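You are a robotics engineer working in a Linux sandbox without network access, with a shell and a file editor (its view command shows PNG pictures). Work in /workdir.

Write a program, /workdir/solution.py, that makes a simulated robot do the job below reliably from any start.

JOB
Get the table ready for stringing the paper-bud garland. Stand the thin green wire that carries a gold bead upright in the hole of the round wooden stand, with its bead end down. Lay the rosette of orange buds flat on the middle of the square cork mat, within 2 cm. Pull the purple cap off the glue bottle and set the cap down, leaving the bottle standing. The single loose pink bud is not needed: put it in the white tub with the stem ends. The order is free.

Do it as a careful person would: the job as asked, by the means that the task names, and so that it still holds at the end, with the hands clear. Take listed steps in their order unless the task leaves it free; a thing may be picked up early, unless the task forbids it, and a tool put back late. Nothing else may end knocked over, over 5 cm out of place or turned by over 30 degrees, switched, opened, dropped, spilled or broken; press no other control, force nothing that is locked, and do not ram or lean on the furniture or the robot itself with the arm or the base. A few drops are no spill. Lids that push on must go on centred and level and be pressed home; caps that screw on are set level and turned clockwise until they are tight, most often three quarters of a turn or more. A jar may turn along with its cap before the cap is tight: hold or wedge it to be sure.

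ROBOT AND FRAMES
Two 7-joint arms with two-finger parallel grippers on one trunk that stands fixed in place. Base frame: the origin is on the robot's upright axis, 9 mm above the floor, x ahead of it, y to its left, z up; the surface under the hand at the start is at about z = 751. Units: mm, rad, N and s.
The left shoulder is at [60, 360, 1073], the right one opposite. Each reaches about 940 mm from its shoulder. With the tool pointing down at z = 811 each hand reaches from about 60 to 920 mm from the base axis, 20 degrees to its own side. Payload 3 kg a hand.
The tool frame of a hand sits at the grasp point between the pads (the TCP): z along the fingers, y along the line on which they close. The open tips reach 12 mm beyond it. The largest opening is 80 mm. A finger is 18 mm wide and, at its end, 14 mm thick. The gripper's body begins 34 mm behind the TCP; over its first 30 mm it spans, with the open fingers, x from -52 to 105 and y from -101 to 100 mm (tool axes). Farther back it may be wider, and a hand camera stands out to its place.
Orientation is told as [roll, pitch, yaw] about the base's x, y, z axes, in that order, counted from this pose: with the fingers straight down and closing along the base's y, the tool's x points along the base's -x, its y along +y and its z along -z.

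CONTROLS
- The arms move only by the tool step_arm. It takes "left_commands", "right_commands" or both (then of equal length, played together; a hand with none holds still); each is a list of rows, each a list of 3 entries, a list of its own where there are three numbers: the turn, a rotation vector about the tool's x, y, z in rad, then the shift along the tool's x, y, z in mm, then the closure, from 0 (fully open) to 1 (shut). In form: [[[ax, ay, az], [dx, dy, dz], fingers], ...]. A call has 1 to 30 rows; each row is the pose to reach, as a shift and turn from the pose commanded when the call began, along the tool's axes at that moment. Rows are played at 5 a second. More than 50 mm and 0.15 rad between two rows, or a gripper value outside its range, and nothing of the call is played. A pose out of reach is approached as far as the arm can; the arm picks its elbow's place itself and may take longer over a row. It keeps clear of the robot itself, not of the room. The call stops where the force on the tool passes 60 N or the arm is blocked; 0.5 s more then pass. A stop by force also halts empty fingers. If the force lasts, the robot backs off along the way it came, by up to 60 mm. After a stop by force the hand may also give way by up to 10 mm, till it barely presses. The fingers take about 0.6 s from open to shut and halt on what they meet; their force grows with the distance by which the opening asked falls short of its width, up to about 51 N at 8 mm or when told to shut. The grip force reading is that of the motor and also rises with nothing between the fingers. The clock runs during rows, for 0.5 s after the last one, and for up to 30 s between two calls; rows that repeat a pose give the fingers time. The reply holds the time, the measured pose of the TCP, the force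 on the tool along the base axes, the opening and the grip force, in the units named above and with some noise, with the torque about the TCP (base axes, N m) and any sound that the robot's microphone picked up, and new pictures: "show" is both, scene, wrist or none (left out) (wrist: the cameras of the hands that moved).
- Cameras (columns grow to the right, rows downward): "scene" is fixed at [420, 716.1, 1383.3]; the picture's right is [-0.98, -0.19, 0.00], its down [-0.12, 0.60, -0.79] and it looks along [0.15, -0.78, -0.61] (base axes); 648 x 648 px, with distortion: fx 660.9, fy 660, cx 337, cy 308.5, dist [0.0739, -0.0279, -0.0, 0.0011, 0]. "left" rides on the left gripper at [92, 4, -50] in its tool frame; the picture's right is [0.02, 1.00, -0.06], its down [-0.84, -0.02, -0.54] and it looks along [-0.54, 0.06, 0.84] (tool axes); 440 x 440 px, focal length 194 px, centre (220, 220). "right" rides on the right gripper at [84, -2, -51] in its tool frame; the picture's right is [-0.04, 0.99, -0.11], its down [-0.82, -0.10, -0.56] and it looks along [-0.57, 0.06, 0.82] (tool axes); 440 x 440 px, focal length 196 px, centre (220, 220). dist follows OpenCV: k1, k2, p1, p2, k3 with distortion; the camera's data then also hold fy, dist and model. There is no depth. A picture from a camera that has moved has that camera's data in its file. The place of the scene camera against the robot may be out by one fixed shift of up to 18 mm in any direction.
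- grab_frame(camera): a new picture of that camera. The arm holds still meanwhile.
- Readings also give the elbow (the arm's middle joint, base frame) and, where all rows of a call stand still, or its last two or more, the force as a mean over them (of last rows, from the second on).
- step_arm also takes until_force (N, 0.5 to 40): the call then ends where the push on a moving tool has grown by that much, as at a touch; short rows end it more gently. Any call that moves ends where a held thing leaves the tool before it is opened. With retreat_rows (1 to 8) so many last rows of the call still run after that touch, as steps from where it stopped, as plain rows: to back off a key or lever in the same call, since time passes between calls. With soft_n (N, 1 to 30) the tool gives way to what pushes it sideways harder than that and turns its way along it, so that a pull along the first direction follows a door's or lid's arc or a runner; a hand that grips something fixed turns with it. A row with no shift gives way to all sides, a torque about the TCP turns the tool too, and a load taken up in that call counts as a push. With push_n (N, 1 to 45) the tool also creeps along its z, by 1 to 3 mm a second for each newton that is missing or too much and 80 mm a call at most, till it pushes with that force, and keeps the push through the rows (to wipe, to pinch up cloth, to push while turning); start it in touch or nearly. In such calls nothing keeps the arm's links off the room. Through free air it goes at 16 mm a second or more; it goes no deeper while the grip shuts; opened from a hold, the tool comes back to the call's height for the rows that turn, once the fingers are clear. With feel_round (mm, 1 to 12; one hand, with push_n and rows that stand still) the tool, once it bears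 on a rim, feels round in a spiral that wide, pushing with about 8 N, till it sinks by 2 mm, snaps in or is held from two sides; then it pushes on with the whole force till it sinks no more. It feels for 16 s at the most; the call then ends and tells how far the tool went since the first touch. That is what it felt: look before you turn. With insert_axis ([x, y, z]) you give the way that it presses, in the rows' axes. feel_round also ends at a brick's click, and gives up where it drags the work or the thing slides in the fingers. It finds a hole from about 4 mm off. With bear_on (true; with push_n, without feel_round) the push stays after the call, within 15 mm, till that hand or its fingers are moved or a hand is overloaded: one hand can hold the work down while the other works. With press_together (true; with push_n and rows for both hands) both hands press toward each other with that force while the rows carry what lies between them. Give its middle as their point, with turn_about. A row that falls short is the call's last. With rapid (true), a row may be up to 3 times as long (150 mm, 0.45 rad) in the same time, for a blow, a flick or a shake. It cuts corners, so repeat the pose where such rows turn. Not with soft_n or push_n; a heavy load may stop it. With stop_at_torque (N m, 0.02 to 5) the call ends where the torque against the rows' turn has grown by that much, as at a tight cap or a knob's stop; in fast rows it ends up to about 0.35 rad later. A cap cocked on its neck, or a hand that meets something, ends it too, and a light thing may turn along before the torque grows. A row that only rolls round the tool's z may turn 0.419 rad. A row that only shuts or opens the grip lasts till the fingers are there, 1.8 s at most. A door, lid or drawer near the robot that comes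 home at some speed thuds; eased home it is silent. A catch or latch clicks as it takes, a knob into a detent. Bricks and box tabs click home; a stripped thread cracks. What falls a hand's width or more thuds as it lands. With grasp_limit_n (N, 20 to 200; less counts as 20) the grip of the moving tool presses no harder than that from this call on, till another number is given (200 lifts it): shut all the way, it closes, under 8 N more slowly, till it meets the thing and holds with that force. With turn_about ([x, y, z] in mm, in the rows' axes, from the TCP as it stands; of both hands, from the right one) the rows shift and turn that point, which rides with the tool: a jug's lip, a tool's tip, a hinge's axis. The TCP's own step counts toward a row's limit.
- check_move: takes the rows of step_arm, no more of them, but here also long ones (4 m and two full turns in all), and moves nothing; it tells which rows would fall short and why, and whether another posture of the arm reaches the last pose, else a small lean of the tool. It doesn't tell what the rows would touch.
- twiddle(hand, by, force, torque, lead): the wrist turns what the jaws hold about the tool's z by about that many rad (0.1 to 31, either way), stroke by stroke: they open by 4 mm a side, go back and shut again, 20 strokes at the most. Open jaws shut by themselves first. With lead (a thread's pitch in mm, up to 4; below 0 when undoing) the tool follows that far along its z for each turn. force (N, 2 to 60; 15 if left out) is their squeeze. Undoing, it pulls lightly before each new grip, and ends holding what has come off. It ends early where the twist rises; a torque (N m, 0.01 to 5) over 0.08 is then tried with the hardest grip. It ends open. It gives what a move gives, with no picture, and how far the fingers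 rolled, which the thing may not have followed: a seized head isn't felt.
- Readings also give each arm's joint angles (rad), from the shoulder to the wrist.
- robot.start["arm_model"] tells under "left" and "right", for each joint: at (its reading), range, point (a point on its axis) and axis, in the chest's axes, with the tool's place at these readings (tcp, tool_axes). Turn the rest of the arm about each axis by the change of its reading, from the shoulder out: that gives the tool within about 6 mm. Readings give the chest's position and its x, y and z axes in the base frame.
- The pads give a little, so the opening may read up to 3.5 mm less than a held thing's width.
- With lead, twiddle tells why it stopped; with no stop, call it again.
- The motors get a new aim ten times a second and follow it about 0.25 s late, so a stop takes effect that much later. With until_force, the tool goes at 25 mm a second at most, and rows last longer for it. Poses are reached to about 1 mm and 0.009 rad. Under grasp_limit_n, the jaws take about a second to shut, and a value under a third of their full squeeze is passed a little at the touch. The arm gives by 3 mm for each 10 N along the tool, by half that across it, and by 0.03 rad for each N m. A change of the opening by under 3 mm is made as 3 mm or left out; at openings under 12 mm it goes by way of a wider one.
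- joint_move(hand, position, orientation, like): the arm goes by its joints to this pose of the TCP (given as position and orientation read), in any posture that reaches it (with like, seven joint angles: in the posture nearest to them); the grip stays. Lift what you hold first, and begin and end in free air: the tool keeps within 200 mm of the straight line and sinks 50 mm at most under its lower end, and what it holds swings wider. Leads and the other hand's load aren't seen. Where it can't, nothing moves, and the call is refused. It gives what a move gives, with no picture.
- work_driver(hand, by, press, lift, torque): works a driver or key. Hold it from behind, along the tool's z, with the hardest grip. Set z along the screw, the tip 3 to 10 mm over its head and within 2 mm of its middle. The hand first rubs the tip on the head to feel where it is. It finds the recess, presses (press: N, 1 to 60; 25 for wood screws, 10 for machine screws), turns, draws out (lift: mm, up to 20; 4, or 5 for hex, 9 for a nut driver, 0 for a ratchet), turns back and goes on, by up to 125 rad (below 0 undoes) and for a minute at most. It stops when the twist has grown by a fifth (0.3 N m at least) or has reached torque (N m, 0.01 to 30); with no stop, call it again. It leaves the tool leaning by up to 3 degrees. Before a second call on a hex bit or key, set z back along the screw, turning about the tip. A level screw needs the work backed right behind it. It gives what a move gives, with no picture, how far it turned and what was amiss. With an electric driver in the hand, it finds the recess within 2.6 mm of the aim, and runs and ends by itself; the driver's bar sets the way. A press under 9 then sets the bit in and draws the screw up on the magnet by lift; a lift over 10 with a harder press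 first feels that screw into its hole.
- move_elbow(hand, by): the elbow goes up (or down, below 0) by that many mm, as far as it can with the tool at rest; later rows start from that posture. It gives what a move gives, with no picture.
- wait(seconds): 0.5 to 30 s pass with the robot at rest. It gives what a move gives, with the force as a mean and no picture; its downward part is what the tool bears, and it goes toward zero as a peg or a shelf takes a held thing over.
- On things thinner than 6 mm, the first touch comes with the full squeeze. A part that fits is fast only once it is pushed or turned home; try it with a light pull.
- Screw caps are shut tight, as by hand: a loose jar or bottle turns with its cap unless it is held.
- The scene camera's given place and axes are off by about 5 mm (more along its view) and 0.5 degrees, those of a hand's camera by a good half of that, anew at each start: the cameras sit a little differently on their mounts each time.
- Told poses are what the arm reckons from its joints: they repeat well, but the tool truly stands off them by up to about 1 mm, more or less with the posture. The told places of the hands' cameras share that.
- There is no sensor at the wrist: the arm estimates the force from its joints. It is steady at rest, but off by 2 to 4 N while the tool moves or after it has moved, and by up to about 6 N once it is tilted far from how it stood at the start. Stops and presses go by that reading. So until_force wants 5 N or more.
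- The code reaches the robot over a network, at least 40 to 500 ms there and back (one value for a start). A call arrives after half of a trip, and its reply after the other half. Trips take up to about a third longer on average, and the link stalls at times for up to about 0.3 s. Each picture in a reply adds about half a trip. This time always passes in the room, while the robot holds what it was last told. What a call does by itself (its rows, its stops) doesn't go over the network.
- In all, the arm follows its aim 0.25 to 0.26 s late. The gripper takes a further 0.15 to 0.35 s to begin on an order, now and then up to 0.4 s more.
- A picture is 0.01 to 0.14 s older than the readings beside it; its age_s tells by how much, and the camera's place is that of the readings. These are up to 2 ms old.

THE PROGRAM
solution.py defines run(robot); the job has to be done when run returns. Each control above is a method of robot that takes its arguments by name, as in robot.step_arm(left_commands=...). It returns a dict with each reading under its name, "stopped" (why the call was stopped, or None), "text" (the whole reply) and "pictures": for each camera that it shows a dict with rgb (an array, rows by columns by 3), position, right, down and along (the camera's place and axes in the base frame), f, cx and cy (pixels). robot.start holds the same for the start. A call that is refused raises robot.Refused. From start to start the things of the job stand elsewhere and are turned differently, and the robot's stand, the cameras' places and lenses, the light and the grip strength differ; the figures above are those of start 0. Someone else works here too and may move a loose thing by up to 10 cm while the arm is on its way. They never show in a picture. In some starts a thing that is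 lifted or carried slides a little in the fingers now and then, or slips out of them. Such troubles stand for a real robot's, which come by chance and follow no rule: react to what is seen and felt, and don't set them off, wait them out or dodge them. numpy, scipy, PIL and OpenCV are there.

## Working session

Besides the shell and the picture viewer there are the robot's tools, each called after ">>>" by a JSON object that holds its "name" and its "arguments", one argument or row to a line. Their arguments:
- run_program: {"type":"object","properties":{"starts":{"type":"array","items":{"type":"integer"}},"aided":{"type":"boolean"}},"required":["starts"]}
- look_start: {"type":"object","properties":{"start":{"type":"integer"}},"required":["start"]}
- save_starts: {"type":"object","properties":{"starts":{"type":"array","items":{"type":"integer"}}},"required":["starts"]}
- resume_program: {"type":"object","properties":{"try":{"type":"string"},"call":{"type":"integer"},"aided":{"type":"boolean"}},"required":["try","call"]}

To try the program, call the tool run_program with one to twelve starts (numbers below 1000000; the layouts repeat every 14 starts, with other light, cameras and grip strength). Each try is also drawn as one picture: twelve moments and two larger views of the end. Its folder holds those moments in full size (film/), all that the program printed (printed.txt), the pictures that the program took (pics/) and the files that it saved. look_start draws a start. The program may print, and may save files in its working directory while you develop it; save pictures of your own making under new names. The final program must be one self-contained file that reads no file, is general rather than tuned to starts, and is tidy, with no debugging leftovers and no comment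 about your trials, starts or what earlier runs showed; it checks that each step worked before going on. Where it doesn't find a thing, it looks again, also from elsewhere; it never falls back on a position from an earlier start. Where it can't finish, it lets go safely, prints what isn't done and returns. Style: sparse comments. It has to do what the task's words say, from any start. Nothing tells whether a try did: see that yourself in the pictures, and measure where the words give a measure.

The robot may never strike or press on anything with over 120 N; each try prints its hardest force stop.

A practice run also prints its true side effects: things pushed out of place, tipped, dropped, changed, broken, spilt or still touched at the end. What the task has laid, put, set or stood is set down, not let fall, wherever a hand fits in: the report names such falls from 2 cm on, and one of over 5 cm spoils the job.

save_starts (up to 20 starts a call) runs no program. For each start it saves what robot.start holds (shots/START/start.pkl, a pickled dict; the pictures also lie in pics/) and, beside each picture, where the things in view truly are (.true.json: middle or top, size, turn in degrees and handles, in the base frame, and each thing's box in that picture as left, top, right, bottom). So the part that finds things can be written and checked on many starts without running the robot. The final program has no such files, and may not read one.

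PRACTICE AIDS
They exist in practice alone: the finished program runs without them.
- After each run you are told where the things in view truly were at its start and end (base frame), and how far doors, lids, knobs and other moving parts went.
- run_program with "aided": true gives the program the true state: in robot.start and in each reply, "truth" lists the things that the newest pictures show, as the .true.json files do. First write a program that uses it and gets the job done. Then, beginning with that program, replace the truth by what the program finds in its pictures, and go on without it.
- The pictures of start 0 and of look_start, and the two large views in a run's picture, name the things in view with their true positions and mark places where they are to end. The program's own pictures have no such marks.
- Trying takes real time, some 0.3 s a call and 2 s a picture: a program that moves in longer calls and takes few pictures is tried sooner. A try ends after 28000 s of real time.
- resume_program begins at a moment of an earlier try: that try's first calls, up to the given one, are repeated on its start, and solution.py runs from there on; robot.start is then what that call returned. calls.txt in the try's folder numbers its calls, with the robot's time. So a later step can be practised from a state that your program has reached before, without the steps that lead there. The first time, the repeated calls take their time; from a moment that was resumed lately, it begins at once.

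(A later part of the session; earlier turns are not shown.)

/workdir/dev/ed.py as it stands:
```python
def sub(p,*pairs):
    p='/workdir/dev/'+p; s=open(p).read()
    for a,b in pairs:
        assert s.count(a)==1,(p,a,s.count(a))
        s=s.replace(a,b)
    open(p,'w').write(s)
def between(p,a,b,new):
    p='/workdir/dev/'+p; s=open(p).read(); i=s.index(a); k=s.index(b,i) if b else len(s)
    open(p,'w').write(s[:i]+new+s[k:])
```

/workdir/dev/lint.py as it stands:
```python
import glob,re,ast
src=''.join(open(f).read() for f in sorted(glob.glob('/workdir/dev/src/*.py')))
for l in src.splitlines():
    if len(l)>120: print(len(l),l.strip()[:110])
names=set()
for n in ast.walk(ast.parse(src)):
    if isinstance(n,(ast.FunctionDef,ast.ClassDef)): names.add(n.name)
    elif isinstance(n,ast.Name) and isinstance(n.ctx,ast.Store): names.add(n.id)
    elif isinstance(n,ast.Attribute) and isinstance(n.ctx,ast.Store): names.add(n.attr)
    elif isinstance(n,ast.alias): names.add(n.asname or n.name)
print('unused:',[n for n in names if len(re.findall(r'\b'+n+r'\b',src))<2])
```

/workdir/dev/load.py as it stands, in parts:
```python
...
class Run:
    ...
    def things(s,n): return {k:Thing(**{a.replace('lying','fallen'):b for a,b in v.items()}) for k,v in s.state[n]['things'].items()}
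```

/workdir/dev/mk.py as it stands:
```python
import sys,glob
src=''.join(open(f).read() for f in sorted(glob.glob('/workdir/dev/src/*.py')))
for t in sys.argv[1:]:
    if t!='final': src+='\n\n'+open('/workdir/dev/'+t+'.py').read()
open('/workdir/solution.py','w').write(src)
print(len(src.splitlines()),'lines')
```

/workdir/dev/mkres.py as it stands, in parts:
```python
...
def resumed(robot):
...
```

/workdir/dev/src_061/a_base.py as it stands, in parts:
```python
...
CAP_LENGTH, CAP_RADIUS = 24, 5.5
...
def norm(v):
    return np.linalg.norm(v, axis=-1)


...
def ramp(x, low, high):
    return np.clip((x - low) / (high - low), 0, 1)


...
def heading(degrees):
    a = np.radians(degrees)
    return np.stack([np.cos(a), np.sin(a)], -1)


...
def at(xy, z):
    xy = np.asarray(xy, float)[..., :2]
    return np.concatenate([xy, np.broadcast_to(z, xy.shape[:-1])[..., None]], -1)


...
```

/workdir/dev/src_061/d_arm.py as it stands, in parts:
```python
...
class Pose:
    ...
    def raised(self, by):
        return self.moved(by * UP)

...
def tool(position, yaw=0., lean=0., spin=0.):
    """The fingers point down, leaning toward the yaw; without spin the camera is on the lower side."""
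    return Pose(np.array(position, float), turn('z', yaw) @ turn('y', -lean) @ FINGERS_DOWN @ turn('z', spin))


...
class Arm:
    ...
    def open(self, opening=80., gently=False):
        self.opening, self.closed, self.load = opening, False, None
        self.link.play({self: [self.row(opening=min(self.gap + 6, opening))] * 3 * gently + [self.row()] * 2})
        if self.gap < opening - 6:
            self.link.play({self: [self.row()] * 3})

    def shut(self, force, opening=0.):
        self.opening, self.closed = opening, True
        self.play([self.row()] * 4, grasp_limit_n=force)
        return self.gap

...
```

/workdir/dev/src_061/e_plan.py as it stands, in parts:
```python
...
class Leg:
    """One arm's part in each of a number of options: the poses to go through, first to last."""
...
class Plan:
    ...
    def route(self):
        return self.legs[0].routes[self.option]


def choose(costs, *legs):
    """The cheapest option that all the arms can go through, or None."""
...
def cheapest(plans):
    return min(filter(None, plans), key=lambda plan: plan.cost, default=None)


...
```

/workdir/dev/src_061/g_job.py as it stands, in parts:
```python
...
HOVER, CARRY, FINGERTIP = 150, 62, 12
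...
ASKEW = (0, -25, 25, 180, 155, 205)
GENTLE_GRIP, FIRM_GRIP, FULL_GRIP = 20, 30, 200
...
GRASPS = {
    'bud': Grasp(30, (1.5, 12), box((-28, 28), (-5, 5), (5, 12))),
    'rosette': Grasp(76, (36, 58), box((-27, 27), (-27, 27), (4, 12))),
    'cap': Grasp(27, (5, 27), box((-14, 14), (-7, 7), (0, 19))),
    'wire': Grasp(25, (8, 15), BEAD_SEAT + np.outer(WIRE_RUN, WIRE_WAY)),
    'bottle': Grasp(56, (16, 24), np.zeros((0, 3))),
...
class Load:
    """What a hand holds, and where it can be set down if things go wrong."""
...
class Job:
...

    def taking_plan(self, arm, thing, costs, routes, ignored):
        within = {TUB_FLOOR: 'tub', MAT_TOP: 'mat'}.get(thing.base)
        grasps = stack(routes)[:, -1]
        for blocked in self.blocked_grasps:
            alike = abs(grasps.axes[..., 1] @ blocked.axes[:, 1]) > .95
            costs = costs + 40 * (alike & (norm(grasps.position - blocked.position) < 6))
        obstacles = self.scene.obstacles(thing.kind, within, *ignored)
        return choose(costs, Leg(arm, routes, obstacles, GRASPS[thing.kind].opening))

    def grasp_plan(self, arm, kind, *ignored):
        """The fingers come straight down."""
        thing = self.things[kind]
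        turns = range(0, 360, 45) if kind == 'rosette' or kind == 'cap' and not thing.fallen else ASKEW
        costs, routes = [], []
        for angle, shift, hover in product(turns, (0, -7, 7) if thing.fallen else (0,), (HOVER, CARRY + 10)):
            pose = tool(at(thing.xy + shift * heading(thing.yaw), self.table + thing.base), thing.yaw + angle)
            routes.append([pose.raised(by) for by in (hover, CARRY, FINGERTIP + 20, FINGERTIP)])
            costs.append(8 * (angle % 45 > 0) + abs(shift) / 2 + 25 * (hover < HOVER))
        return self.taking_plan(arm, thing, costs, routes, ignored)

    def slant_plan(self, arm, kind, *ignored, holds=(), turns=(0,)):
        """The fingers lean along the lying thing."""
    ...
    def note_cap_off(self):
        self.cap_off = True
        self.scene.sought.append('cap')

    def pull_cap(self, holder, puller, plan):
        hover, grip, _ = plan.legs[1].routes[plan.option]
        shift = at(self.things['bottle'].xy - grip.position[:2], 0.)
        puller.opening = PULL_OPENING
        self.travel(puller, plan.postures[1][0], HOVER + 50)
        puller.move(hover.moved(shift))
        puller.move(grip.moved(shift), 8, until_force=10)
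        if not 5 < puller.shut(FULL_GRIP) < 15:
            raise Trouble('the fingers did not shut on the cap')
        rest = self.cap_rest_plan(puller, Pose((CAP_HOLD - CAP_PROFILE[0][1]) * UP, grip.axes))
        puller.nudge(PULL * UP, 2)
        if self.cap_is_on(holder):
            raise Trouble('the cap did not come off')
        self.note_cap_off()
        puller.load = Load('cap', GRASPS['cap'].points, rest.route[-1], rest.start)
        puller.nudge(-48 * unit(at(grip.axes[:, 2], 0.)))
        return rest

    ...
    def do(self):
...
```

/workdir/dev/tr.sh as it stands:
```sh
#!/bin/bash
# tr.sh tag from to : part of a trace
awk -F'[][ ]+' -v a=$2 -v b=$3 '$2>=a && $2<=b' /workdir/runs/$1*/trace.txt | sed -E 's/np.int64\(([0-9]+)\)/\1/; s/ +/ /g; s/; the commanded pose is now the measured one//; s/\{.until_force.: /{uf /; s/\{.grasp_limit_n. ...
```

```bash
cd /workdir/dev && python - <<'E'
from ed import *
sub('src/g_job.py',
('''    def taking_plan(self, arm, thing, costs, routes, ignored):
''','''    def taking_plan(self, arm, thing, costs, routes, opening, ignored):
'''),
('''            costs = costs + 40 * (alike & (norm(grasps.position - blocked.position) < 6))
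        obstacles = self.scene.obstacles(thing.kind, within, *ignored)
        return choose(costs, Leg(arm, routes, obstacles, GRASPS[thing.kind].opening))
''','''            costs = costs + 45 * alike * ramp(norm(grasps.position - blocked.position), 20, 2)
        return choose(costs, Leg(arm, routes, self.scene.obstacles(thing.kind, within, *ignored), opening))
'''),
('''        """The fingers come straight down."""
        thing = self.things[kind]
        turns = range(0, 360, 45) if kind == 'rosette' or kind == 'cap' and not thing.fallen else ASKEW
        costs, routes = [], []
        for angle, shift, hover in product(turns, (0, -7, 7) if thing.fallen else (0,), (HOVER, CARRY + 10)):
            pose = tool(at(thing.xy + shift * heading(thing.yaw), self.table + thing.base), thing.yaw + angle)
            routes.append([pose.raised(by) for by in (hover, CARRY, FINGERTIP + 20, FINGERTIP)])
            costs.append(8 * (angle % 45 > 0) + abs(shift) / 2 + 25 * (hover < HOVER))
        return self.taking_plan(arm, thing, costs, routes, ignored)
''','''        """The fingers come straight down; a fallen cap can also be taken by its two ends."""
        def plan(turns, shifts=(0,), opening=GRASPS[kind].opening, extra=0):
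            costs, routes = [], []
            for angle, shift, hover in product(turns, shifts, (HOVER, CARRY + 10)):
                yaw = thing.yaw + angle
                pose = tool(at(thing.xy + shift * heading(yaw), self.table + thing.base), yaw)
                routes.append([pose.raised(by) for by in (hover, CARRY, FINGERTIP + 20, FINGERTIP)])
                costs.append(extra + 8 * (angle % 45 > 0) + abs(shift) / 2 + 25 * (hover < HOVER))
            return self.taking_plan(arm, thing, costs, routes, opening, ignored)

        thing = self.things[kind]
        if thing.fallen:
            return cheapest([plan(ASKEW, (0, -7, 7)), plan((90, 270), (0, -5, 5), CAP_LENGTH + 13, 10)])
        return plan(ASKEW if kind == 'bud' else range(0, 360, 45))
'''),
('''        return self.taking_plan(arm, thing, costs, routes, ignored)

    def pick''','''        return self.taking_plan(arm, thing, costs, routes, GRASPS[kind].opening, ignored)

    def pick'''),
('''        puller.load = Load('cap', GRASPS['cap'].points, rest.route[-1], rest.start)
''','''        puller.load = Load('cap', GRASPS['cap'].points, rest.route[-1], rest.start)
        puller.shut(GENTLE_GRIP)
'''))
E
grep -n "fallen" src/*.py
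cat > t_cap.py <<'E'
def run(robot):
    j,r=resumed(robot); j.note_cap_off()
    try: j.do()
    finally: _pickle.dump(_PICS,open('state.pkl','wb')); _pickle.dump(_GROUNDS,open('ground.pkl','wb'))
E
grep -n "truth bottle" ../runs/061_start118/trace.txt | head -3
```

```text
src/c_find.py:15:    fallen: bool = False
src/c_find.py:19:        parallel = not self.fallen or abs(heading(self.yaw) @ heading(other.yaw)) > .9
src/c_find.py:20:        return norm(self.xy - other.xy) < 25 and self.fallen == other.fallen and parallel
src/c_find.py:105:        for fallen, height, yaws in ((False, CAP_LENGTH / 2, [0]), (True, CAP_RADIUS, range(0, 360, 5))):
src/c_find.py:108:            laid = shape @ turn('y', 90 * fallen)
src/c_find.py:110:            fit += .04 * (fallen == ('cap' in known and known['cap'].fallen))
src/c_find.py:112:            yield Thing('cap', xy, yaw, base, colour * ramp(around, .1, .6) * ramp(fit, .5, 1), fallen)
src/c_find.py:207:def fallen_wires(view, table, known):
src/c_find.py:226:        yield Thing('wire', xy, FINE_YAWS[dips.argmax()], base, score, fallen=True)
src/c_find.py:233:        return sorted(fallen_wires(view, table, known), key=lambda wire: wire.score)[-1:]
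src/g_job.py:23:# A fallen cap is taken aslant, with its middle at this place in the tool, and stood up by leaning the other way.
src/g_job.py:57:    period = 360 if before.fallen and after.fallen else KINDS[before.kind].symmetry
src/g_job.py:252:        """The fingers come straight down; a fallen cap can also be taken by its two ends."""
src/g_job.py:263:        if thing.fallen:
src/g_job.py:281:        # A fallen wire has just been seen from all sides; a single picture would add nothing to that.
src/g_job.py:282:        looks = 0 if kind == 'wire' and self.things[kind].fallen else 3 - aslant
src/g_job.py:501:        self.things['cap'] = Thing('cap', plan.route[-1].position[:2], fallen=len(plan.legs) > 1)
src/g_job.py:510:        return 'cap' in self.placed and not self.things['cap'].fallen
src/g_job.py:513:        """Stands up a cap that has fallen; where there is no room for that, lays it where there is."""
src/g_job.py:515:        slant = self.things['cap'].fallen and cheapest(self.slant_plan(arm, 'cap') for arm in self.arms)
src/g_job.py:524:            poses += [seated(CAP_RADIUS * UP, cap.yaw, CAP_TAKING_LEAN, CAP_SEAT)] * cap.fallen
src/g_job.py:674:            if askew and (self.things['wire'].fallen or not direct or direct.cost > askew.cost + 80):
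src/g_job.py:747:            self.things[arm.load.kind] = Thing(arm.load.kind, arm.pose.position[:2], score=0, fallen=not held)
3:[  0     0]    truth bottle [704.0, -327.0, 817.0] -87.0 0 
195:[ 97   189]    truth bottle [704.0, -327.0, 822.0] -87.0 1 inhand [-0.4 -0.5 40.6]
199:[ 98   190]    truth bottle [704.0, -327.0, 822.0] -87.0 0 
```

```bash
cd /workdir && sed -i 's/j.note_cap_off()/j.bottle_home=np.array([704.,-327.]); j.note_cap_off()/' dev/t_cap.py && python dev/mkres.py 061_start118 191 t_cap && python dev/lint.py; tail -5 solution.py
```

```text
2095 lines
unused: ['__getitem__']
    return j,r
def run(robot):
    j,r=resumed(robot); j.bottle_home=np.array([704.,-327.]); j.note_cap_off()
    try: j.do()
    finally: _pickle.dump(_PICS,open('state.pkl','wb')); _pickle.dump(_GROUNDS,open('ground.pkl','wb'))
```

>>> {"name": "resume_program", "arguments": {
  "try": "061_start118",
  "call": 191,
  "aided": true
}}

```text
start 118: the program ran to its end; ended at 881 s after 368 calls; force stops 0; side effects: glue/cap tipped; picture: runs/062_start118/film.png
truly, at the start (base frame, mm): garland wire middle [397.0, 49.0, 759.0], turned -74.0 degrees; wire stand middle [686.0, -168.0, 769.0], turned -90.0 degrees; bud rosette middle [448.0, -36.0, 759.0], turned -100.0 degrees; cork mat top [620.0, -48.0, 761.0], turned -107.0 degrees; glue bottle middle [704.0, -327.0, 817.0], turned -87.0 degrees; dyed paper bud middle [526.0, 229.0, 757.0], turned -129.0 degrees; white tub middle [651.0, 140.0, 771.0], turned -83.0 degrees; glue cap middle [704.0, -327.0, 870.0], turned -87.0 degrees; medium-stemmed paper bud middle [687.0, 300.0, 762.0], turned 61.0 degrees; awl middle [644.0, -368.0, 762.0], turned -92.0 degrees; long-stemmed paper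 bud middle [707.0, 284.0, 762.0], turned -13.0 degrees; short-stemmed paper bud middle [731.0, 247.0, 763.0], turned -107.0 degrees; cork mat middle [620.0, -48.0, 758.0], turned -104.0 degrees; printed card disc middle [730.0, 103.0, 755.0], turned -76.0 degrees; printed card disc middle [771.0, 142.0, 755.0], turned -56.0 degrees; printed card disc middle [758.0, 103.0, 755.0], turned -88.0 degrees
truly, at the end (base frame, mm): garland wire middle [686.0, -168.0, 829.0], turned -14.0 degrees; wire stand middle [686.0, -168.0, 769.0], turned -90.0 degrees; bud rosette middle [620.0, -49.0, 765.0], turned -89.0 degrees; cork mat top [620.0, -48.0, 761.0], turned -107.0 degrees; glue bottle middle [703.0, -329.0, 817.0], turned -90.0 degrees; dyed paper bud middle [637.0, 132.0, 758.0], turned -143.0 degrees; white tub middle [651.0, 140.0, 771.0], turned -83.0 degrees; steel dish middle [589.0, 504.0, 769.0], turned -88.0 degrees; glue cap middle [461.0, -240.0, 760.0], turned 5.0 degrees; printed card strip middle [609.0, 655.0, 755.0], turned -84.0 degrees; awl middle [643.0, -368.0, 762.0], turned -91.0 degrees; punch button middle [734.0, 584.0, 799.0], slid to -0.0 (shut 0.0, open 8.0)
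truly, parts that move: desk fan vanes turns from 0 (shut) to 180 (open) degrees: 0 at the start, 0 to 0 on the way, 0 at the end; punch button slides from 0 (shut) to 8 (open) mm: -0 at the start, -0 to -0 on the way, -0 at the end; thread drawer slides from 0 (shut) to 300 (open) mm: 0 at the start, 0 to 0 on the way, 0 at the end; desk fan speed dial turns from 0 (shut) to 120 (open) degrees: 0 at the start, 0 to 0 on the way, 0 at the end
[32] Could not pull the cap off and set it down: the cap does not stay put.
[77] Could not pull the cap off and set it down: the cap does not stay put.
[114] Could not pull the cap off and set it down: the fingers did not get down beside the cap.
[142] Could not pull the cap off and set it down: the fingers did not get down beside the cap.
[200] Could not pull the cap off and set it down: the cap is out of reach.
[219] Could not pull the cap off and set it down: the cap is out of reach.
[235] Could not pull the cap off and set it down: the cap is out of reach.
[310] Could not put the bottle back: the bottle slid in the fingers.
[368] Not done: pull the cap off and set it down.
```

```bash
cd /workdir && dev/tr.sh 062_start118 0 202 170 | grep -v "locate \(mat\|tub\|stand\|bottle\|rosette\|bud\|wire\)\|taking_plan\| JM " | head -220
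```

```text
0 truth bottle [558.0, -180.0, 817.0] -89.0 0 
0 >> survey
1 l 9 [ 518.9 189.8 1025. ] gap 79.9 0.0 F [1. 1.3 1.9] 
1 r 9 [ 518.5 -189.8 1025. ] gap 79.9 0.1 F [ 1.3 -0.3 -1.1] 
1 truth cap [718.0, -230.0, 760.0] 8.0 92 
4 l 6 [ 720.1 170.2 1105.4] gap 79.9 0.1 F [0.4 1.9 3.2] 
4 r 6 [ 720.8 -169.3 1104.8] gap 79.9 0.1 F [-1.6 -0.4 -0.6] 
7 l 12 [ 390.7 500.3 1073.8] gap 79.9 0.0 F [ 0.2 -0.1 2.5] 
7 r 12 [ 391. -501.5 1075.4] gap 79.9 0.2 F [ 0.2 -0.2 0.8] 
7 < locate cap ([719.4, -229.6], 95.0, 0, 0.85, 'lying') (0.1s)
7 < fan [array([ 964., -344.])]
7 >> uncap
7 >> fetch_cap
7 < slant_plan left cap None (0.0s)
7 < slant_plan right cap ('right', 54.7, 0, [0.3, 0.6, -0.1, 1.7, 0.1, 0.9, -1.5]) (0.1s)
7 < grasp_plan left cap None (0.0s)
7 < grasp_plan right cap ('right', 33.6, 8, [0.2, 0.5, -0.0, 1.7, 0.0, 0.9, -1.0]) (0.3s)
7 < grasp_plan right cap ('right', 33.6, 8, [0.2, 0.5, -0.0, 1.7, 0.0, 0.9, -1.0]) (0.3s)
8 r 2 [ 391.2 -501.4 1075.6] gap 26.6 0.0 F [ 0.2 -0.1 0.9] 
12 r 3 [ 717.1 -235.3 905.6] gap 26.6 0.2 F [-0.7 -0.9 1.2] 
13 < locate cap ([719.0, -229.5], 95.0, 0, 0.87, 'lying') (0.0s)
14 r 4 [ 715.9 -236.2 817.1] gap 26.6 0.1 F [-0.2 -0.9 0.6] 
15 < locate cap ([718.2, -229.4], 90.0, 0, 0.87, 'lying') (0.0s)
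16 r 3 [ 715.5 -235.2 787.8] gap 26.6 0.1 F [-0.1 -2. 0.6] 
17 < locate cap ([718.1, -229.0], 265.0, 0, 0.87, 'lying') (0.0s)
18 r 5 [ 717.4 -237. 906.1] gap 26.6 0.1 F [-0.1 -0.4 0. ] 
18 < grasp_plan right cap ('right', 23.2, 20, [0.2, 0.6, -0.0, 1.7, 0.0, 0.9, -1.3]) (0.3s)
20 r 3 [ 717.5 -235.9 905.5] gap 26.6 0.0 F [-0.5 -1.1 -0.6] 
21 < locate cap ([719.1, -229.8], 95.0, 0, 0.86, 'lying') (0.0s)
21 < grasp_plan right cap ('right', 31.4, 8, [0.2, 0.5, -0.0, 1.7, 0.0, 0.9, -1.0]) (0.3s)
23 r 3 [ 716.9 -237.1 905.3] gap 26.6 0.2 F [ 1.1 -0.5 -1.1] 
24 < locate cap ([719.1, -229.4], 95.0, 0, 0.91, 'lying') (0.0s)
25 r 4 [ 716.6 -235.4 817.8] gap 26.6 0.1 F [ 0.2 -1.3 0.5] 
26 < locate cap ([718.3, -229.3], 95.0, 0, 0.89, 'lying') (0.0s)
27 r 3 [ 716.6 -236.4 787.5] gap 26.6 0.1 F [-1.5 0. -0.5] 
28 < locate cap ([718.1, -228.8], 270.0, 0, 0.89, 'lying') (0.0s)
29 r 5 [ 716.5 -235.8 905.6] gap 26.6 0.0 F [-1.2 -1. 0.1] 
29 < grasp_plan right cap ('right', 20.2, 18, [0.2, 0.6, -0.0, 1.7, 0.0, 0.9, -1.4]) (0.3s)
31 r 3 [ 718.1 -228. 906.4] gap 26.6 0.1 F [ 0.4 -1.7 -1.6] 
32 < locate cap ([719.2, -229.7], 95.0, 0, 0.87, 'lying') (0.0s)
32 PRINT Could not pull the cap off and set it down: the cap does not stay put.
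32 >> recover
33 wait {'seconds': 1} 
34 r 4 [ 718.1 -229.1 951.2] gap 26.6 0.1 F [-1.1 -1. -1.3] 
34 >> survey
35 r 2 [ 718.1 -228.6 951.2] gap 79.5 0.0 F [-0.9 -1.1 -1.7] 
38 l 9 [ 519.9 190.6 1025.7] gap 79.9 0.0 F [-0.9 1.2 0.3] 
38 r 9 [ 520.2 -190.6 1024.5] gap 79.5 0.0 F [ 0.2 -1.7 -0.4] 
41 l 6 [ 720.5 170.1 1105.6] gap 79.9 0.2 F [0.5 0.5 4.1] 
41 r 6 [ 719.9 -170.1 1105.7] gap 79.5 0.0 F [-0.2 -0.3 -1.1] 
44 l 12 [ 389.9 500.2 1074.1] gap 79.9 0.1 F [-1.2 2.4 1.5] 
44 r 12 [ 388.5 -498.9 1076.3] gap 79.5 0.0 F [ 0.1 -1.4 0.6] 
44 < locate cap ([719.2, -229.9], 255.0, 0, 0.85, 'lying') (0.1s)
44 < fan [array([ 964., -340.])]
44 >> uncap
44 >> fetch_cap
44 < slant_plan left cap None (0.0s)
44 < slant_plan right cap ('right', 168.4, 0, [0.5, 0.6, -0.3, 1.7, 0.2, 0.9, 1.9]) (0.1s)
44 < grasp_plan left cap None (0.0s)
44 < grasp_plan right cap ('right', 56.3, 18, [0.2, 0.6, -0.0, 1.7, 0.0, 0.9, -1.1]) (0.3s)
44 < grasp_plan right cap ('right', 56.3, 18, [0.2, 0.6, -0.0, 1.7, 0.0, 0.9, -1.1]) (0.3s)
45 r 2 [ 389. -498.7 1076.4] gap 27.0 0.0 F [ 0.3 -1.4 0.3] 
49 r 3 [ 719.7 -229.7 905.2] gap 27.0 0.1 F [ 0. -0.4 0.2] 
50 < locate cap ([718.9, -229.9], 90.0, 0, 0.89, 'lying') (0.0s)
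50 < grasp_plan right cap ('right', 30.9, 8, [0.2, 0.5, -0.0, 1.7, 0.0, 0.9, -1.0]) (0.3s)
53 r 3 [ 715.8 -236.8 905.6] gap 27.0 0.0 F [ 0.4 -0.5 0.3] 
54 < locate cap ([719.0, -229.1], 90.0, 0, 0.86, 'lying') (0.0s)
55 r 4 [ 716.7 -234.7 817.4] gap 27.0 0.0 F [-0.7 -0.3 -1.2] 
56 < locate cap ([718.2, -229.4], 95.0, 0, 0.9, 'lying') (0.0s)
57 r 3 [ 716.2 -235.8 787. ] gap 27.0 0.1 F [-0.2 -0.4 -0.3] 
58 < locate cap ([717.7, -228.9], 270.0, 0, 0.89, 'lying') (0.0s)
59 r 5 [ 715.9 -236.9 905.7] gap 27.0 0.1 F [-1.4 -0.3 0.3] 
59 < grasp_plan right cap ('right', 20.2, 18, [0.2, 0.6, -0.0, 1.7, 0.0, 0.9, -1.4]) (0.3s)
62 r 3 [ 717.7 -228.8 905.4] gap 27.0 0.1 F [ 0.6 -0.7 0.9] 
63 < locate cap ([718.8, -232.7], 0.0, 0, 0.88) (0.0s)
64 r 4 [ 718.6 -233.4 817. ] gap 27.0 0.0 F [-0.8 -2. 0.7] 
65 < locate cap ([718.6, -235.1], 0.0, 0, 0.87) (0.0s)
66 r 3 [ 719.2 -234.9 787.5] gap 27.0 0.1 F [-0.3 -1.6 0.7] 
67 < locate cap ([718.4, -229.0], 95.0, 0, 0.84, 'lying') (0.0s)
68 r 5 [ 716.5 -229.8 905.4] gap 27.0 0.1 F [-0.6 -1.7 -1.5] 
68 < grasp_plan right cap ('right', 30.5, 8, [0.2, 0.5, 0.0, 1.7, -0.0, 0.9, -1.0]) (0.3s)
71 r 3 [ 716.1 -235.9 906.3] gap 27.0 0.1 F [-0.7 -0.8 0. ] 
72 < locate cap ([719.1, -229.4], 95.0, 0, 0.87, 'lying') (0.0s)
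73 r 4 [ 717. -235.2 816.6] gap 27.0 0.0 F [ 0. -2.5 0.7] 
74 < locate cap ([718.5, -229.4], 95.0, 0, 0.9, 'lying') (0.0s)
75 r 3 [ 715.9 -236.4 787.4] gap 27.0 0.0 F [-1.1 -1.3 0.1] 
76 < locate cap ([717.8, -229.2], 270.0, 0, 0.91, 'lying') (0.0s)
77 r 5 [ 716.1 -235.1 906.2] gap 27.0 0.1 F [-0.4 -1.3 0.2] 
77 PRINT Could not pull the cap off and set it down: the cap does not stay put.
77 >> recover
78 wait {'seconds': 1} 
79 r 4 [ 716.6 -235. 950.9] gap 27.0 0.1 F [-0.4 -1.6 -0.9] 
79 >> survey
80 r 2 [ 716.7 -234.9 950.8] gap 79.9 0.0 F [-0.4 -1.6 -0.8] 
83 l 9 [ 520.6 190.8 1026.5] gap 79.9 0.0 F [0.3 0.6 1.7] 
83 r 9 [ 520. -190.7 1025.8] gap 79.9 0.1 F [ 1.2 -1.2 -0.3] 
86 l 6 [ 720.1 169.8 1105.7] gap 79.9 0.1 F [-0.4 1. 4.3] 
86 r 6 [ 719.8 -170.1 1106.3] gap 79.9 0.0 F [ 0.9 -1.7 0.4] 
89 l 12 [ 390.6 498.2 1074.4] gap 79.9 0.0 F [0.7 1.4 2.2] 
89 r 12 [ 391.1 -499.9 1075.1] gap 79.9 0.0 F [ 0. -0.2 0.1] 
89 < locate cap ([719.4, -229.6], 85.0, 0, 0.86, 'lying') (0.1s)
89 < fan [array([ 964., -344.])]
89 >> uncap
89 >> fetch_cap
89 < slant_plan left cap None (0.0s)
89 < slant_plan right cap ('right', 50.4, 0, [0.3, 0.6, -0.1, 1.7, 0.1, 0.9, -1.3]) (0.1s)
89 < grasp_plan left cap None (0.0s)
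89 < grasp_plan right cap ('right', 32.8, 8, [0.2, 0.5, -0.0, 1.7, 0.0, 0.9, -0.9]) (0.3s)
89 < grasp_plan right cap ('right', 32.8, 8, [0.2, 0.5, -0.0, 1.7, 0.0, 0.9, -0.9]) (0.3s)
90 r 2 [ 390.9 -499.9 1075.1] gap 27.0 0.1 F [ 0. -0.1 0.3] 
94 r 3 [ 716.3 -235.8 904.8] gap 27.0 0.2 F [ 0.1 -0.8 -0.7] 
95 < locate cap ([719.1, -229.3], 95.0, 0, 0.9, 'lying') (0.0s)
96 r 4 [ 717. -235.8 817.9] gap 27.0 0.0 F [-1.2 -1.4 0.7] 
97 < locate cap ([718.3, -228.9], 95.0, 0, 0.89, 'lying') (0.0s)
98 r 3 [ 716.4 -236.2 787.6] gap 27.0 0.0 F [-0.2 -1. 0.5] 
99 < locate cap ([718.2, -228.7], 270.0, 0, 0.89, 'lying') (0.0s)
100 r 5 [ 715.9 -235. 905.4] gap 27.0 0.1 F [-0.1 -0.3 0. ] 
100 < grasp_plan right cap ('right', 20.1, 18, [0.2, 0.6, 0.0, 1.7, -0.0, 0.9, -1.4]) (0.3s)
103 r 3 [ 718.2 -228.8 905.9] gap 27.0 0.0 F [-1.3 -0.9 1.7] 
104 < locate cap ([719.2, -229.5], 95.0, 0, 0.86, 'lying') (0.0s)
104 < grasp_plan right cap ('right', 31.0, 8, [0.2, 0.5, -0.0, 1.7, 0.0, 0.9, -1.0]) (0.3s)
106 r 3 [ 716.8 -236.4 905.8] gap 27.0 0.1 F [-0.7 -0.3 0.3] 
107 < locate cap ([719.1, -229.0], 95.0, 0, 0.86, 'lying') (0.0s)
108 r 4 [ 716.9 -235.3 816.5] gap 27.0 0.0 F [-0.6 -1.5 0. ] 
109 < locate cap ([718.3, -229.1], 95.0, 0, 0.88, 'lying') (0.0s)
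110 r 3 [ 715.4 -236. 787. ] gap 27.0 0.2 F [-0.3 -1.9 1.2] 
111 < locate cap ([718.0, -228.8], 90.0, 0, 0.88, 'lying') (0.0s)
112 r 3 [ 715.6 -234.6 806.7] gap 27.0 0.0 F [ 0.3 -0.6 -0.1] 
113 r 30 {uf 5} [ 715.5 -234.2 780.9] gap 27.0 0.2 F [-0.3 -1.1 2.6] TOUCH
114 r 19 {uf 5} [ 715.2 -234.3 780.7] gap 27.0 0.1 F [-0.4 -1.5 2.6] TOUCH
114 < touch_down right 13.3 (10.0s)
114 PRINT Could not pull the cap off and set it down: the fingers did not get down beside the cap.
114 >> recover
115 wait {'seconds': 1} 
116 r 4 [ 714.8 -234.4 825. ] gap 27.0 0.0 F [ 0.3 -1.5 -0.9] 
117 r 4 [ 714.9 -234.5 906. ] gap 27.0 0.0 F [ 0.4 -1. -0.9] 
117 >> survey
118 r 2 [ 715. -234.7 905.9] gap 79.5 0.0 F [ 0.8 -2. 0. ] 
123 l 9 [ 519.3 191.1 1024.7] gap 79.9 0.1 F [-1.4 1.8 1.5] 
123 r 9 [ 520.6 -190.1 1024.5] gap 79.5 0.0 F [ 1.4 -2.4 0.4] 
126 l 6 [ 720. 169.8 1105.5] gap 79.9 0.0 F [0.7 2.1 3.3] 
126 r 6 [ 720. -170.3 1105.4] gap 79.5 0.1 F [-0.7 -1.1 0. ] 
129 l 12 [ 390.8 500.7 1073.8] gap 79.9 0.1 F [-0.7 0.1 2.1] 
129 r 12 [ 391.1 -500.8 1074.7] gap 79.5 0.0 F [ 1.5 -2. 0.9] 
129 < locate cap ([719.9, -229.6], 100.0, 0, 0.89, 'lying') (0.1s)
129 < fan [array([ 960., -340.])]
129 >> uncap
129 >> fetch_cap
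129 < slant_plan left cap None (0.0s)
129 < slant_plan right cap ('right', 51.5, 0, [0.3, 0.6, -0.1, 1.7, 0.1, 0.9, -1.6]) (0.1s)
129 < grasp_plan left cap None (0.0s)
129 < grasp_plan right cap ('right', 34.7, 32, [0.2, 0.6, -0.0, 1.7, 0.0, 0.9, 1.2]) (0.3s)
129 < grasp_plan right cap ('right', 34.7, 32, [0.2, 0.6, -0.0, 1.7, 0.0, 0.9, 1.2]) (0.3s)
130 r 2 [ 391.1 -500.7 1074.7] gap 27.4 0.2 F [ 1.3 -2. 1. ] 
134 r 3 [ 716.5 -222.8 905.2] gap 27.4 0.2 F [-0.7 -2.2 -0.8] 
135 < locate cap ([719.0, -229.0], 95.0, 0, 0.91, 'lying') (0.0s)
136 r 4 [ 715.5 -223.2 817.5] gap 27.4 0.1 F [-1. -2.3 -0.2] 
137 < locate cap ([718.3, -227.9], 95.0, 0, 0.9, 'lying') (0.0s)
138 r 3 [ 714.4 -221.5 787.4] gap 27.4 0.2 F [-0.3 -1.7 -0.6] 
139 < locate cap ([719.3, -228.7], 95.0, 0, 0.81, 'lying') (0.0s)
140 r 3 [ 715.5 -222.9 806.9] gap 27.4 0.0 F [-0.2 -2. -0.6] 
141 r 30 {uf 5} [ 716.6 -222.9 780.8] gap 27.4 0.1 F [-0.2 -0.6 2.1] TOUCH
142 r 19 {uf 5} [ 716.3 -222.9 780.7] gap 27.4 0.1 F [-1.1 -0.7 2.8] TOUCH
142 < touch_down right 13.3 (8.0s)
142 PRINT Could not pull the cap off and set it down: the fingers did not get down beside the cap.
142 >> recover
143 wait {'seconds': 1} 
144 r 4 [ 715.4 -223. 825.1] gap 27.4 0.1 F [-1.1 -1.5 0.6] 
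145 r 4 [ 715.7 -223. 905.5] gap 27.4 0.0 F [-0.4 -2.7 -0.2] 
145 >> survey
146 r 2 [ 715.8 -223. 905.5] gap 79.9 0.1 F [-0.5 -2.7 -0.2] 
151 l 9 [ 519.7 189.6 1025. ] gap 79.9 0.0 F [-0.6 0.7 2.4] 
151 r 9 [ 519.8 -190. 1023.7] gap 79.9 0.0 F [-0.1 -2.3 -0.6] 
154 l 6 [ 720.1 169.8 1105.1] gap 79.9 0.1 F [0.6 0.6 0.8] 
154 r 6 [ 719.5 -170.3 1105.3] gap 79.9 0.1 F [-0.7 -1.6 -0.8] 
157 l 12 [ 390.4 500.6 1074. ] gap 79.9 0.0 F [0.8 0.8 3.8] 
157 r 12 [ 388.5 -498.9 1075.2] gap 79.9 0.1 F [ 0.6 -0.4 -1. ] 
157 < locate cap ([719.5, -229.6], 90.0, 0, 0.97, 'lying') (0.1s)
157 < fan [array([ 964., -344.])]
157 >> uncap
157 >> fetch_cap
157 < slant_plan left cap None (0.0s)
157 < slant_plan right cap ('right', 54.6, 0, [0.3, 0.6, -0.1, 1.7, 0.1, 0.9, -1.4]) (0.1s)
157 < grasp_plan left cap None (0.0s)
157 < grasp_plan right cap ('right', 65.8, 10, [0.2, 0.6, -0.0, 1.7, 0.0, 0.9, 0.2]) (0.3s)
157 < grasp_plan right cap ('right', 65.8, 10, [0.2, 0.6, -0.0, 1.7, 0.0, 0.9, 0.2]) (0.3s)
158 r 2 [ 388.9 -498.6 1075.3] gap 37.0 0.0 F [ 0.6 -0.7 -0.6] 
162 r 3 [ 724.4 -230.2 905.4] gap 37.0 0.1 F [-0.3 -1.1 0.5] 
163 < locate cap ([719.3, -229.6], 90.0, 0, 0.88, 'lying') (0.0s)
164 r 4 [ 724.9 -229.3 817.6] gap 37.0 0.1 F [-1. -1.3 0.7] 
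165 < locate cap ([718.3, -230.0], 95.0, 0, 0.88, 'lying') (0.0s)
166 r 3 [ 723.1 -229.6 787.9] gap 37.0 0.1 F [-0.1 -2.7 -1.2] 
167 < locate cap ([718.2, -230.0], 90.0, 0, 0.92, 'lying') (0.0s)
168 r 3 [ 722.8 -230.2 806.5] gap 37.0 0.0 F [ 0.4 -1.4 -0.3] 
169 r 30 {uf 5} [ 723.1 -230.2 767.2] gap 37.0 0.0 F [-0.4 -1.4 0.6] TOUCH
169 < touch_down right -0.2 (6.4s)
170 r 2 [ 723.2 -230. 768. ] gap 37.0 0.1 F [-0.3 -1.1 0. ] 
171 r 4 {gl 20} [ 723.2 -230. 768. ] gap 24.1 20.1 F [-0.2 -1. 0. ] 
172 r 6 [ 723.1 -230. 816.7] gap 24.1 19.5 F [ 0. -0.9 -0.4] 
172 truth cap [718.0, -230.0, 809.0] 8.0 92 inhand [5.1 0. 7.7]
172 < holds right 1.0 (0.0s)
172 < rest_plan right cap ('right', 40.3, 324, [0.4, 0.2, -0.1, 2.6, 0.0, 0.3, 0.3]) (0.4s)
172 < cap_rest_plan right ('right', 40.3, 324, [0.4, 0.2, -0.1, 2.6, 0.0, 0.3, 0.3]) (0.4s)
172 < holds right 1.0 (0.0s)
173 truth cap [718.0, -230.0, 898.0] 8.0 92 inhand [ 5.4 -0.6 8.3]
174 truth cap [484.0, -239.0, 898.0] 3.0 91 inhand [4.8 0.1 8.3]
175 truth cap [461.0, -240.0, 899.0] 3.0 91 inhand [ 3.9 -0.4 8.6]
176 truth cap [461.0, -240.0, 801.0] 3.0 91 inhand [ 4.6 -0.2 8.5]
177 r 3 [ 464.8 -240.1 796.2] gap 23.7 18.2 F [-0.1 -1.7 0.8] 
177 truth cap [460.0, -240.0, 788.0] 3.0 91 inhand [4.8 0.1 8.2]
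178 r 30 {uf 5} [ 464.5 -239.6 768.7] gap 23.7 18.7 F [-1.6 -1.6 0.6] TOUCH
178 truth cap [460.0, -240.0, 760.0] 3.0 91 inhand [ 4.5 -0.4 8.7]
178 < touch_down right 0.7 (12.0s)
179 r 5 [ 464.6 -239.5 768.7] gap 41.8 0.0 F [-1.4 -1.8 0.6] 
179 truth cap [461.0, -240.0, 760.0] 5.0 92 
180 r 4 [ 464.3 -240. 813.7] gap 41.8 0.0 F [-0.5 -0.7 -0.7] 
181 r 6 [ 464.7 -240.7 905.3] gap 41.8 0.1 F [ 0.4 -1.2 -1.9] 
181 >> survey
182 r 2 [ 464.7 -240.6 905.3] gap 79.5 0.0 F [ 0.5 -1.1 -1.9] 
186 l 9 [ 520.2 190.1 1025.1] gap 79.9 0.0 F [-0.7 1.4 0.9] 
```

```bash
cd /workdir && dev/tr.sh 062_start118 186 236 170 | grep -v "locate \(mat\|tub\|stand\|bottle\|rosette\|bud\|wire\)\|taking_plan" | head -120; sed -n 1,125p dev/src/c_find.py
```

```text
186 l 9 [ 520.2 190.1 1025.1] gap 79.9 0.0 F [-0.7 1.4 0.9] 
186 r 9 [ 520. -189.5 1023.6] gap 79.5 0.1 F [-0.4 -1.8 0.3] 
189 l 6 [ 720.3 170.7 1104.7] gap 79.9 0.1 F [-1.3 0.2 1.1] 
189 r 6 [ 719.8 -170. 1105.9] gap 79.5 0.1 F [-1.5 -1.8 0.7] 
192 l 12 [ 389.8 500.1 1075.3] gap 79.9 0.0 F [1.4 1.7 1.8] 
192 r 12 [ 390.6 -500.9 1074. ] gap 79.5 0.1 F [-0.5 -1.4 -0.3] 
192 < locate cap ([461.8, -239.0], 95.0, 0, 0.98, 'lying') (0.0s)
192 < fan [array([ 964., -344.])]
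192 >> uncap
192 >> fetch_cap
192 < slant_plan left cap None (0.0s)
192 < slant_plan right cap ('right', 42.0, 1, [0.1, -0.0, -0.0, 2.6, 0.8, 0.8, -2.3]) (0.1s)
192 < slant_plan right cap ('right', 42.0, 1, [0.1, -0.0, -0.0, 2.6, 0.8, 0.8, -2.3]) (0.1s)
193 r 2 [ 391.1 -500.8 1074.1] gap 27.8 0.0 F [ 0. -1.8 -0.2] 
194 r 0 JM 0.01 [ 452.3 -319.5 931.9] gap 27.8 0.1 
195 r 0 JM 0.01 [ 465.7 -279.6 900.9] gap 27.8 0.0 
196 r 3 [ 465.4 -279.6 900.6] gap 27.8 0.0 F [-1.5 -2.6 0.5] 
197 < locate cap ([461.1, -238.2], 90.0, 0, 0.95, 'lying') (0.0s)
198 r 7 [ 461.6 -244.4 820. ] gap 27.8 0.0 F [-0.4 -0.7 0.5] 
199 < locate cap ([460.9, -236.7], 270.0, 0, 0.92, 'lying') (0.0s)
200 r 7 [ 465.3 -280.2 900.9] gap 27.8 0.0 F [-1. -0.5 -0.5] 
200 < slant_plan right cap None (0.0s)
200 PRINT Could not pull the cap off and set it down: the cap is out of reach.
200 >> recover
201 wait {'seconds': 1} 
202 r 4 [ 467.3 -302.3 939.8] gap 27.8 0.0 F [-1.8 -1.2 0.5] 
202 >> survey
203 r 2 [ 467.4 -302.3 939.8] gap 79.9 0.1 F [-1.8 -1.2 0.4] 
204 r 0 JM 0.01 [ 390.1 -499.9 1075.7] gap 79.9 0.2 
205 l 9 [ 520.6 190.1 1025.7] gap 79.9 0.1 F [1.1 1.1 0.7] 
205 r 9 [ 521.1 -190.2 1026.5] gap 79.9 0.0 F [ 0.1 -1.2 -0.5] 
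208 l 6 [ 720. 171.7 1104.8] gap 79.9 0.0 F [0.7 0.8 2. ] 
208 r 6 [ 720.7 -169.8 1104.1] gap 79.9 0.0 F [-1. -1.2 -0.4] 
211 l 12 [ 389.9 499.7 1074.9] gap 79.9 0.0 F [0.6 1.1 1.2] 
211 r 12 [ 390.3 -500.2 1075.6] gap 79.9 0.1 F [-2.8 -0.8 -1. ] 
211 < locate cap ([461.6, -238.9], 95.0, 0, 0.96, 'lying') (0.0s)
211 < fan [array([ 964., -340.])]
211 >> uncap
211 >> fetch_cap
211 < slant_plan left cap None (0.0s)
211 < slant_plan right cap ('right', 42.0, 1, [0.1, -0.0, -0.0, 2.6, 0.8, 0.8, -2.3]) (0.1s)
211 < slant_plan right cap ('right', 42.0, 1, [0.1, -0.0, -0.0, 2.6, 0.8, 0.8, -2.3]) (0.1s)
212 r 2 [ 390.7 -500.2 1075.4] gap 28.1 0.0 F [-1.9 -0.8 -0.6] 
213 r 0 JM 0.02 [ 452. -319.7 932.4] gap 28.1 0.0 
214 r 0 JM 0.00 [ 465.1 -279.9 900.5] gap 28.1 0.1 
215 r 3 [ 465.1 -279.9 900.5] gap 28.1 0.1 F [-2. -2.6 0.5] 
216 < locate cap ([461.2, -238.3], 90.0, 0, 0.94, 'lying') (0.0s)
217 r 7 [ 461. -244.3 821.1] gap 28.1 0.1 F [-2.2 -1.4 1. ] 
218 < locate cap ([460.9, -236.7], 270.0, 0, 0.9, 'lying') (0.0s)
219 r 7 [ 465.1 -279.4 900.2] gap 28.1 0.0 F [-1.5 -1.1 0.1] 
219 < slant_plan right cap None (0.0s)
219 PRINT Could not pull the cap off and set it down: the cap is out of reach.
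219 >> recover
220 wait {'seconds': 1} 
221 r 4 [ 466.5 -301.5 939.6] gap 28.1 0.1 F [-1.6 -0.8 0. ] 
221 >> survey
222 r 2 [ 466.4 -301.4 939.6] gap 79.9 0.1 F [-1.7 -0.9 -0.1] 
223 r 0 JM 0.01 [ 389.9 -499.9 1074.6] gap 79.9 0.1 
224 l 9 [ 519.5 190.1 1025.9] gap 79.9 0.0 F [-0.4 0.4 2. ] 
224 r 9 [ 520.5 -189.4 1026.9] gap 79.9 0.0 F [ 0.6 -1.3 -0.3] 
227 l 6 [ 719.6 171.1 1105.5] gap 79.9 0.1 F [1.2 1.1 1.2] 
227 r 6 [ 719.6 -169.5 1105.6] gap 79.9 0.0 F [-0.8 -0.9 0.1] 
230 l 12 [ 391.4 500.2 1075. ] gap 79.9 0.2 F [-1.6 1.3 1.5] 
230 r 12 [ 389.8 -499.8 1074.3] gap 79.9 0.1 F [-0.5 -0.6 -0.5] 
230 < locate cap ([461.8, -239.1], 90.0, 0, 0.95, 'lying') (0.0s)
230 < fan [array([ 964., -344.])]
230 >> uncap
230 >> fetch_cap
230 < slant_plan left cap None (0.0s)
230 < slant_plan right cap ('right', 41.6, 1, [0.1, -0.1, -0.0, 2.7, 0.9, 0.7, -2.2]) (0.1s)
230 < slant_plan right cap ('right', 41.6, 1, [0.1, -0.1, -0.0, 2.7, 0.9, 0.7, -2.2]) (0.1s)
231 r 2 [ 390.1 -499.7 1074.4] gap 28.1 0.1 F [-0.4 -0.6 -0.6] 
232 r 0 JM 0.03 [ 449.4 -319.4 932.9] gap 28.1 0.0 
233 r 0 JM 0.01 [ 461.7 -280.1 900.8] gap 28.1 0.2 
234 r 3 [ 461.7 -280.2 900.7] gap 28.1 0.1 F [-1.8 -1. 2.1] 
235 < locate cap ([461.0, -238.6], 270.0, 0, 0.89, 'lying') (0.0s)
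235 < slant_plan right cap None (0.0s)
235 PRINT Could not pull the cap off and set it down: the cap is out of reach.
235 >> recover
236 wait {'seconds': 1} 


# ---------------------------------------------------------------- finding the things

FINE_YAWS = np.arange(0, 360, .5)


@dataclass
class Thing:
    kind: str
    xy: np.ndarray
    yaw: float = 0.
    base: float = 0.
    score: float = 1.
    fallen: bool = False
    view: View = field(default=None, repr=False)

    def agrees(self, other):
        parallel = not self.fallen or abs(heading(self.yaw) @ heading(other.yaw)) > .9
        return norm(self.xy - other.xy) < 25 and self.fallen == other.fallen and parallel

    def covers(self, xy, size):
        return (abs((xy - self.xy) @ turn('z', self.yaw)[:2, :2]) < np.divide(size, 2)).all(-1)


def bed(view, xy, known):
    """The height and the colour of what a small thing would lie on at that place."""
    if 'tub' in known and known['tub'].covers(xy, np.subtract(TUB_SIZE, 8)):
        return TUB_FLOOR, np.maximum(view.pale, view.blue)
    if 'mat' in known and known['mat'].covers(xy, MAT_SIDE + 6):
        return MAT_TOP, np.maximum(view.warm, view.blue)
    return 0, view.blue


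def corner_yaw(view, xy, z, folds, radius):
    cover = view.read(view.solid, at(xy + circles(radius + np.array([-4, 0, 4]), 72), z)).mean(0)
    return -np.degrees(np.angle(np.fft.fft(cover)[folds])) / folds


def last_known(kind, known):
    return [(known[kind].xy, known[kind].yaw)] if kind in known else []


def find_mat(view, table, known):
    shape, z = np.vstack([slab((MAT_SIDE, MAT_SIDE), height) for height in (0, MAT_TOP)]), table + MAT_TOP
    guesses = [(xy, corner_yaw(view, xy, z, 4, 58) + 45) for xy in view.islands(z, 40, 62)]
    for xy, yaw in guesses + last_known('mat', known):
        if view.read(view.warm, at(xy + circles((33, 40)), z)).mean() > .45:
            xy, yaw, score = view.fit([(shape, view.solid)], xy, table, yaw)
            yield Thing('mat', xy, yaw, 0, score)


def find_tub(view, table, known):
    """Its shaded walls may look like the cloth. Cloth beside both long sides tells it from a wider tray."""
    rim, z = slab(TUB_SIZE, TUB_TOP, 12), table + TUB_TOP
    shape = np.vstack([rim, slab(np.subtract(TUB_SIZE, 22), 0, 12)])
    flank = square(1, 7) * (8, 48) + (TUB_SIZE[0] / 2 + 15, 0)
    guesses = [(xy, corner_yaw(view, xy, z, 2, 66) + 90) for xy in view.islands(z - 8, 42, 74)]
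    for xy, yaw in guesses + last_known('tub', known):
        if view.read(view.pale, at(xy + circles((15, 25, 35)), z)).mean() > .5:
            xy, yaw, _ = whole = view.fit([(shape, view.solid)], xy, table, yaw, (18, 14, 8, 4, 3))
            xy, yaw, score = max(whole, view.fit([(rim, view.pale)], xy, table, yaw), key=lambda fit: fit[2])
            cloth = view.read(view.blue, at([flank, -flank], 0.) @ turn('z', -yaw) + at(xy, z)).mean(1).min()
            yield Thing('tub', xy, yaw, 0, score * (.6 + .4 * ramp(cloth, .03, .15)))


def find_stand(view, table, known):
    shape = lathe(((STAND_RADIUS, 0), (STAND_RADIUS, STAND_TOP)))
    for xy in view.islands(table + STAND_TOP / 2, 28, 48) + [xy for xy, _ in last_known('stand', known)]:
        xy, _, score = view.fit([(shape, view.solid)], xy, table)
        top = at(xy + circles((10, 16, 22, 28)), table + STAND_TOP)
        light = view.read(view.light, top)
        plain = np.mean(abs(light - np.median(light)) < .25 * np.median(light))
        yield Thing('stand', xy, 0, 0, score * ramp(plain, .4, .8) * (.7 + .3 * view.read(view.warm, top).mean()))


def find_bottle(view, table, known):
    for top, height in ((COLLAR_PROFILE + CAP_PROFILE, 103), (COLLAR_PROFILE, 96)):
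        parts = [(lathe(BODY_PROFILE), view.solid), (lathe(top), view.violet)]
        for middle, _ in view.spots(view.violet, table + height, 100, 1200):
            xy, _, score = view.fit(parts, view.on_plane(middle, table + height), table, reaches=(8, 5, 3))
            yield Thing('bottle', xy, 0, 0, score)


def likeness(outline, pixels):
    """How well two convex shapes in a picture cover each other, whatever their place and size."""
    hulls = []
    for points in (outline, (pixels[:, None] + circles(.4, 4)).reshape(-1, 2)):
        hull = cv2.convexHull(points.astype(np.float32))
        area, x, y = (cv2.moments(hull)[k] + 1e-6 for k in ('m00', 'm10', 'm01'))
        hulls.append(((hull - [x / area, y / area]) * 100 / np.sqrt(area)).astype(np.float32))
    return cv2.intersectConvexConvex(*hulls)[0] / 100 ** 2


def find_cap(view, table, known):
    """A cap that is off its bottle; if it lies, the yaw points toward its open end."""
    shape = lathe(CAP_PROFILE) - (BOTTLE_TOP - CAP_LENGTH / 2) * UP
    for middle, pixels in view.spots(view.violet, table + CAP_RADIUS, 50, 420):
        colour = ramp(sample(view.purple, pixels).mean(), .05, .25)
        base, ground = bed(view, view.on_plane(middle, table + CAP_RADIUS), known)
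        if 'bottle' in known:
            axis = at(known['bottle'].xy, table) + np.outer(np.arange(0, BOTTLE_TOP, 8), UP) - view.origin
            if norm(np.cross(axis, view.ray(middle))).min() < BOTTLE_RADIUS + 2:
                continue
        for fallen, height, yaws in ((False, CAP_LENGTH / 2, [0]), (True, CAP_RADIUS, range(0, 360, 5))):
            z = table + base + height
            xy = view.on_plane(middle, z)
            laid = shape @ turn('y', 90 * fallen)
            fit, yaw = max((likeness(view.project(laid @ turn('z', -yaw) + at(xy, z)), pixels), yaw) for yaw in yaws)
            fit += .04 * (fallen == ('cap' in known and known['cap'].fallen))
            around = view.read(ground, at(xy + circles((18, 22)), z)).mean()
            yield Thing('cap', xy, yaw, base, colour * ramp(around, .1, .6) * ramp(fit, .5, 1), fallen)


def rosette_on_cloth(view, xy, z):
    """Goes by the ring of orange heads round the dark stems: place, yaw, score."""
    for span in (7, 1.6):
        places = xy + square(span, 9)
        red, _, blue = view.read(view.rgb, at(places[:, None, None] + circles((11, 14, 17, 21, 23, 25), 64), z)).T
        rings = (red - blue)[:, 3:].mean(1) - (red + blue)[:, :3].mean(1)
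        waves = np.fft.fft(rings, axis=0)[8] / 64
        best = abs(waves).argmax()
        xy = places[best]
    yaw = -np.degrees(np.angle(waves[best])) / 8
    orange = view.read(view.warm, at(xy + np.multiply.outer((21.5, 23.5), heading(yaw + np.arange(8) * 45)), z))
```

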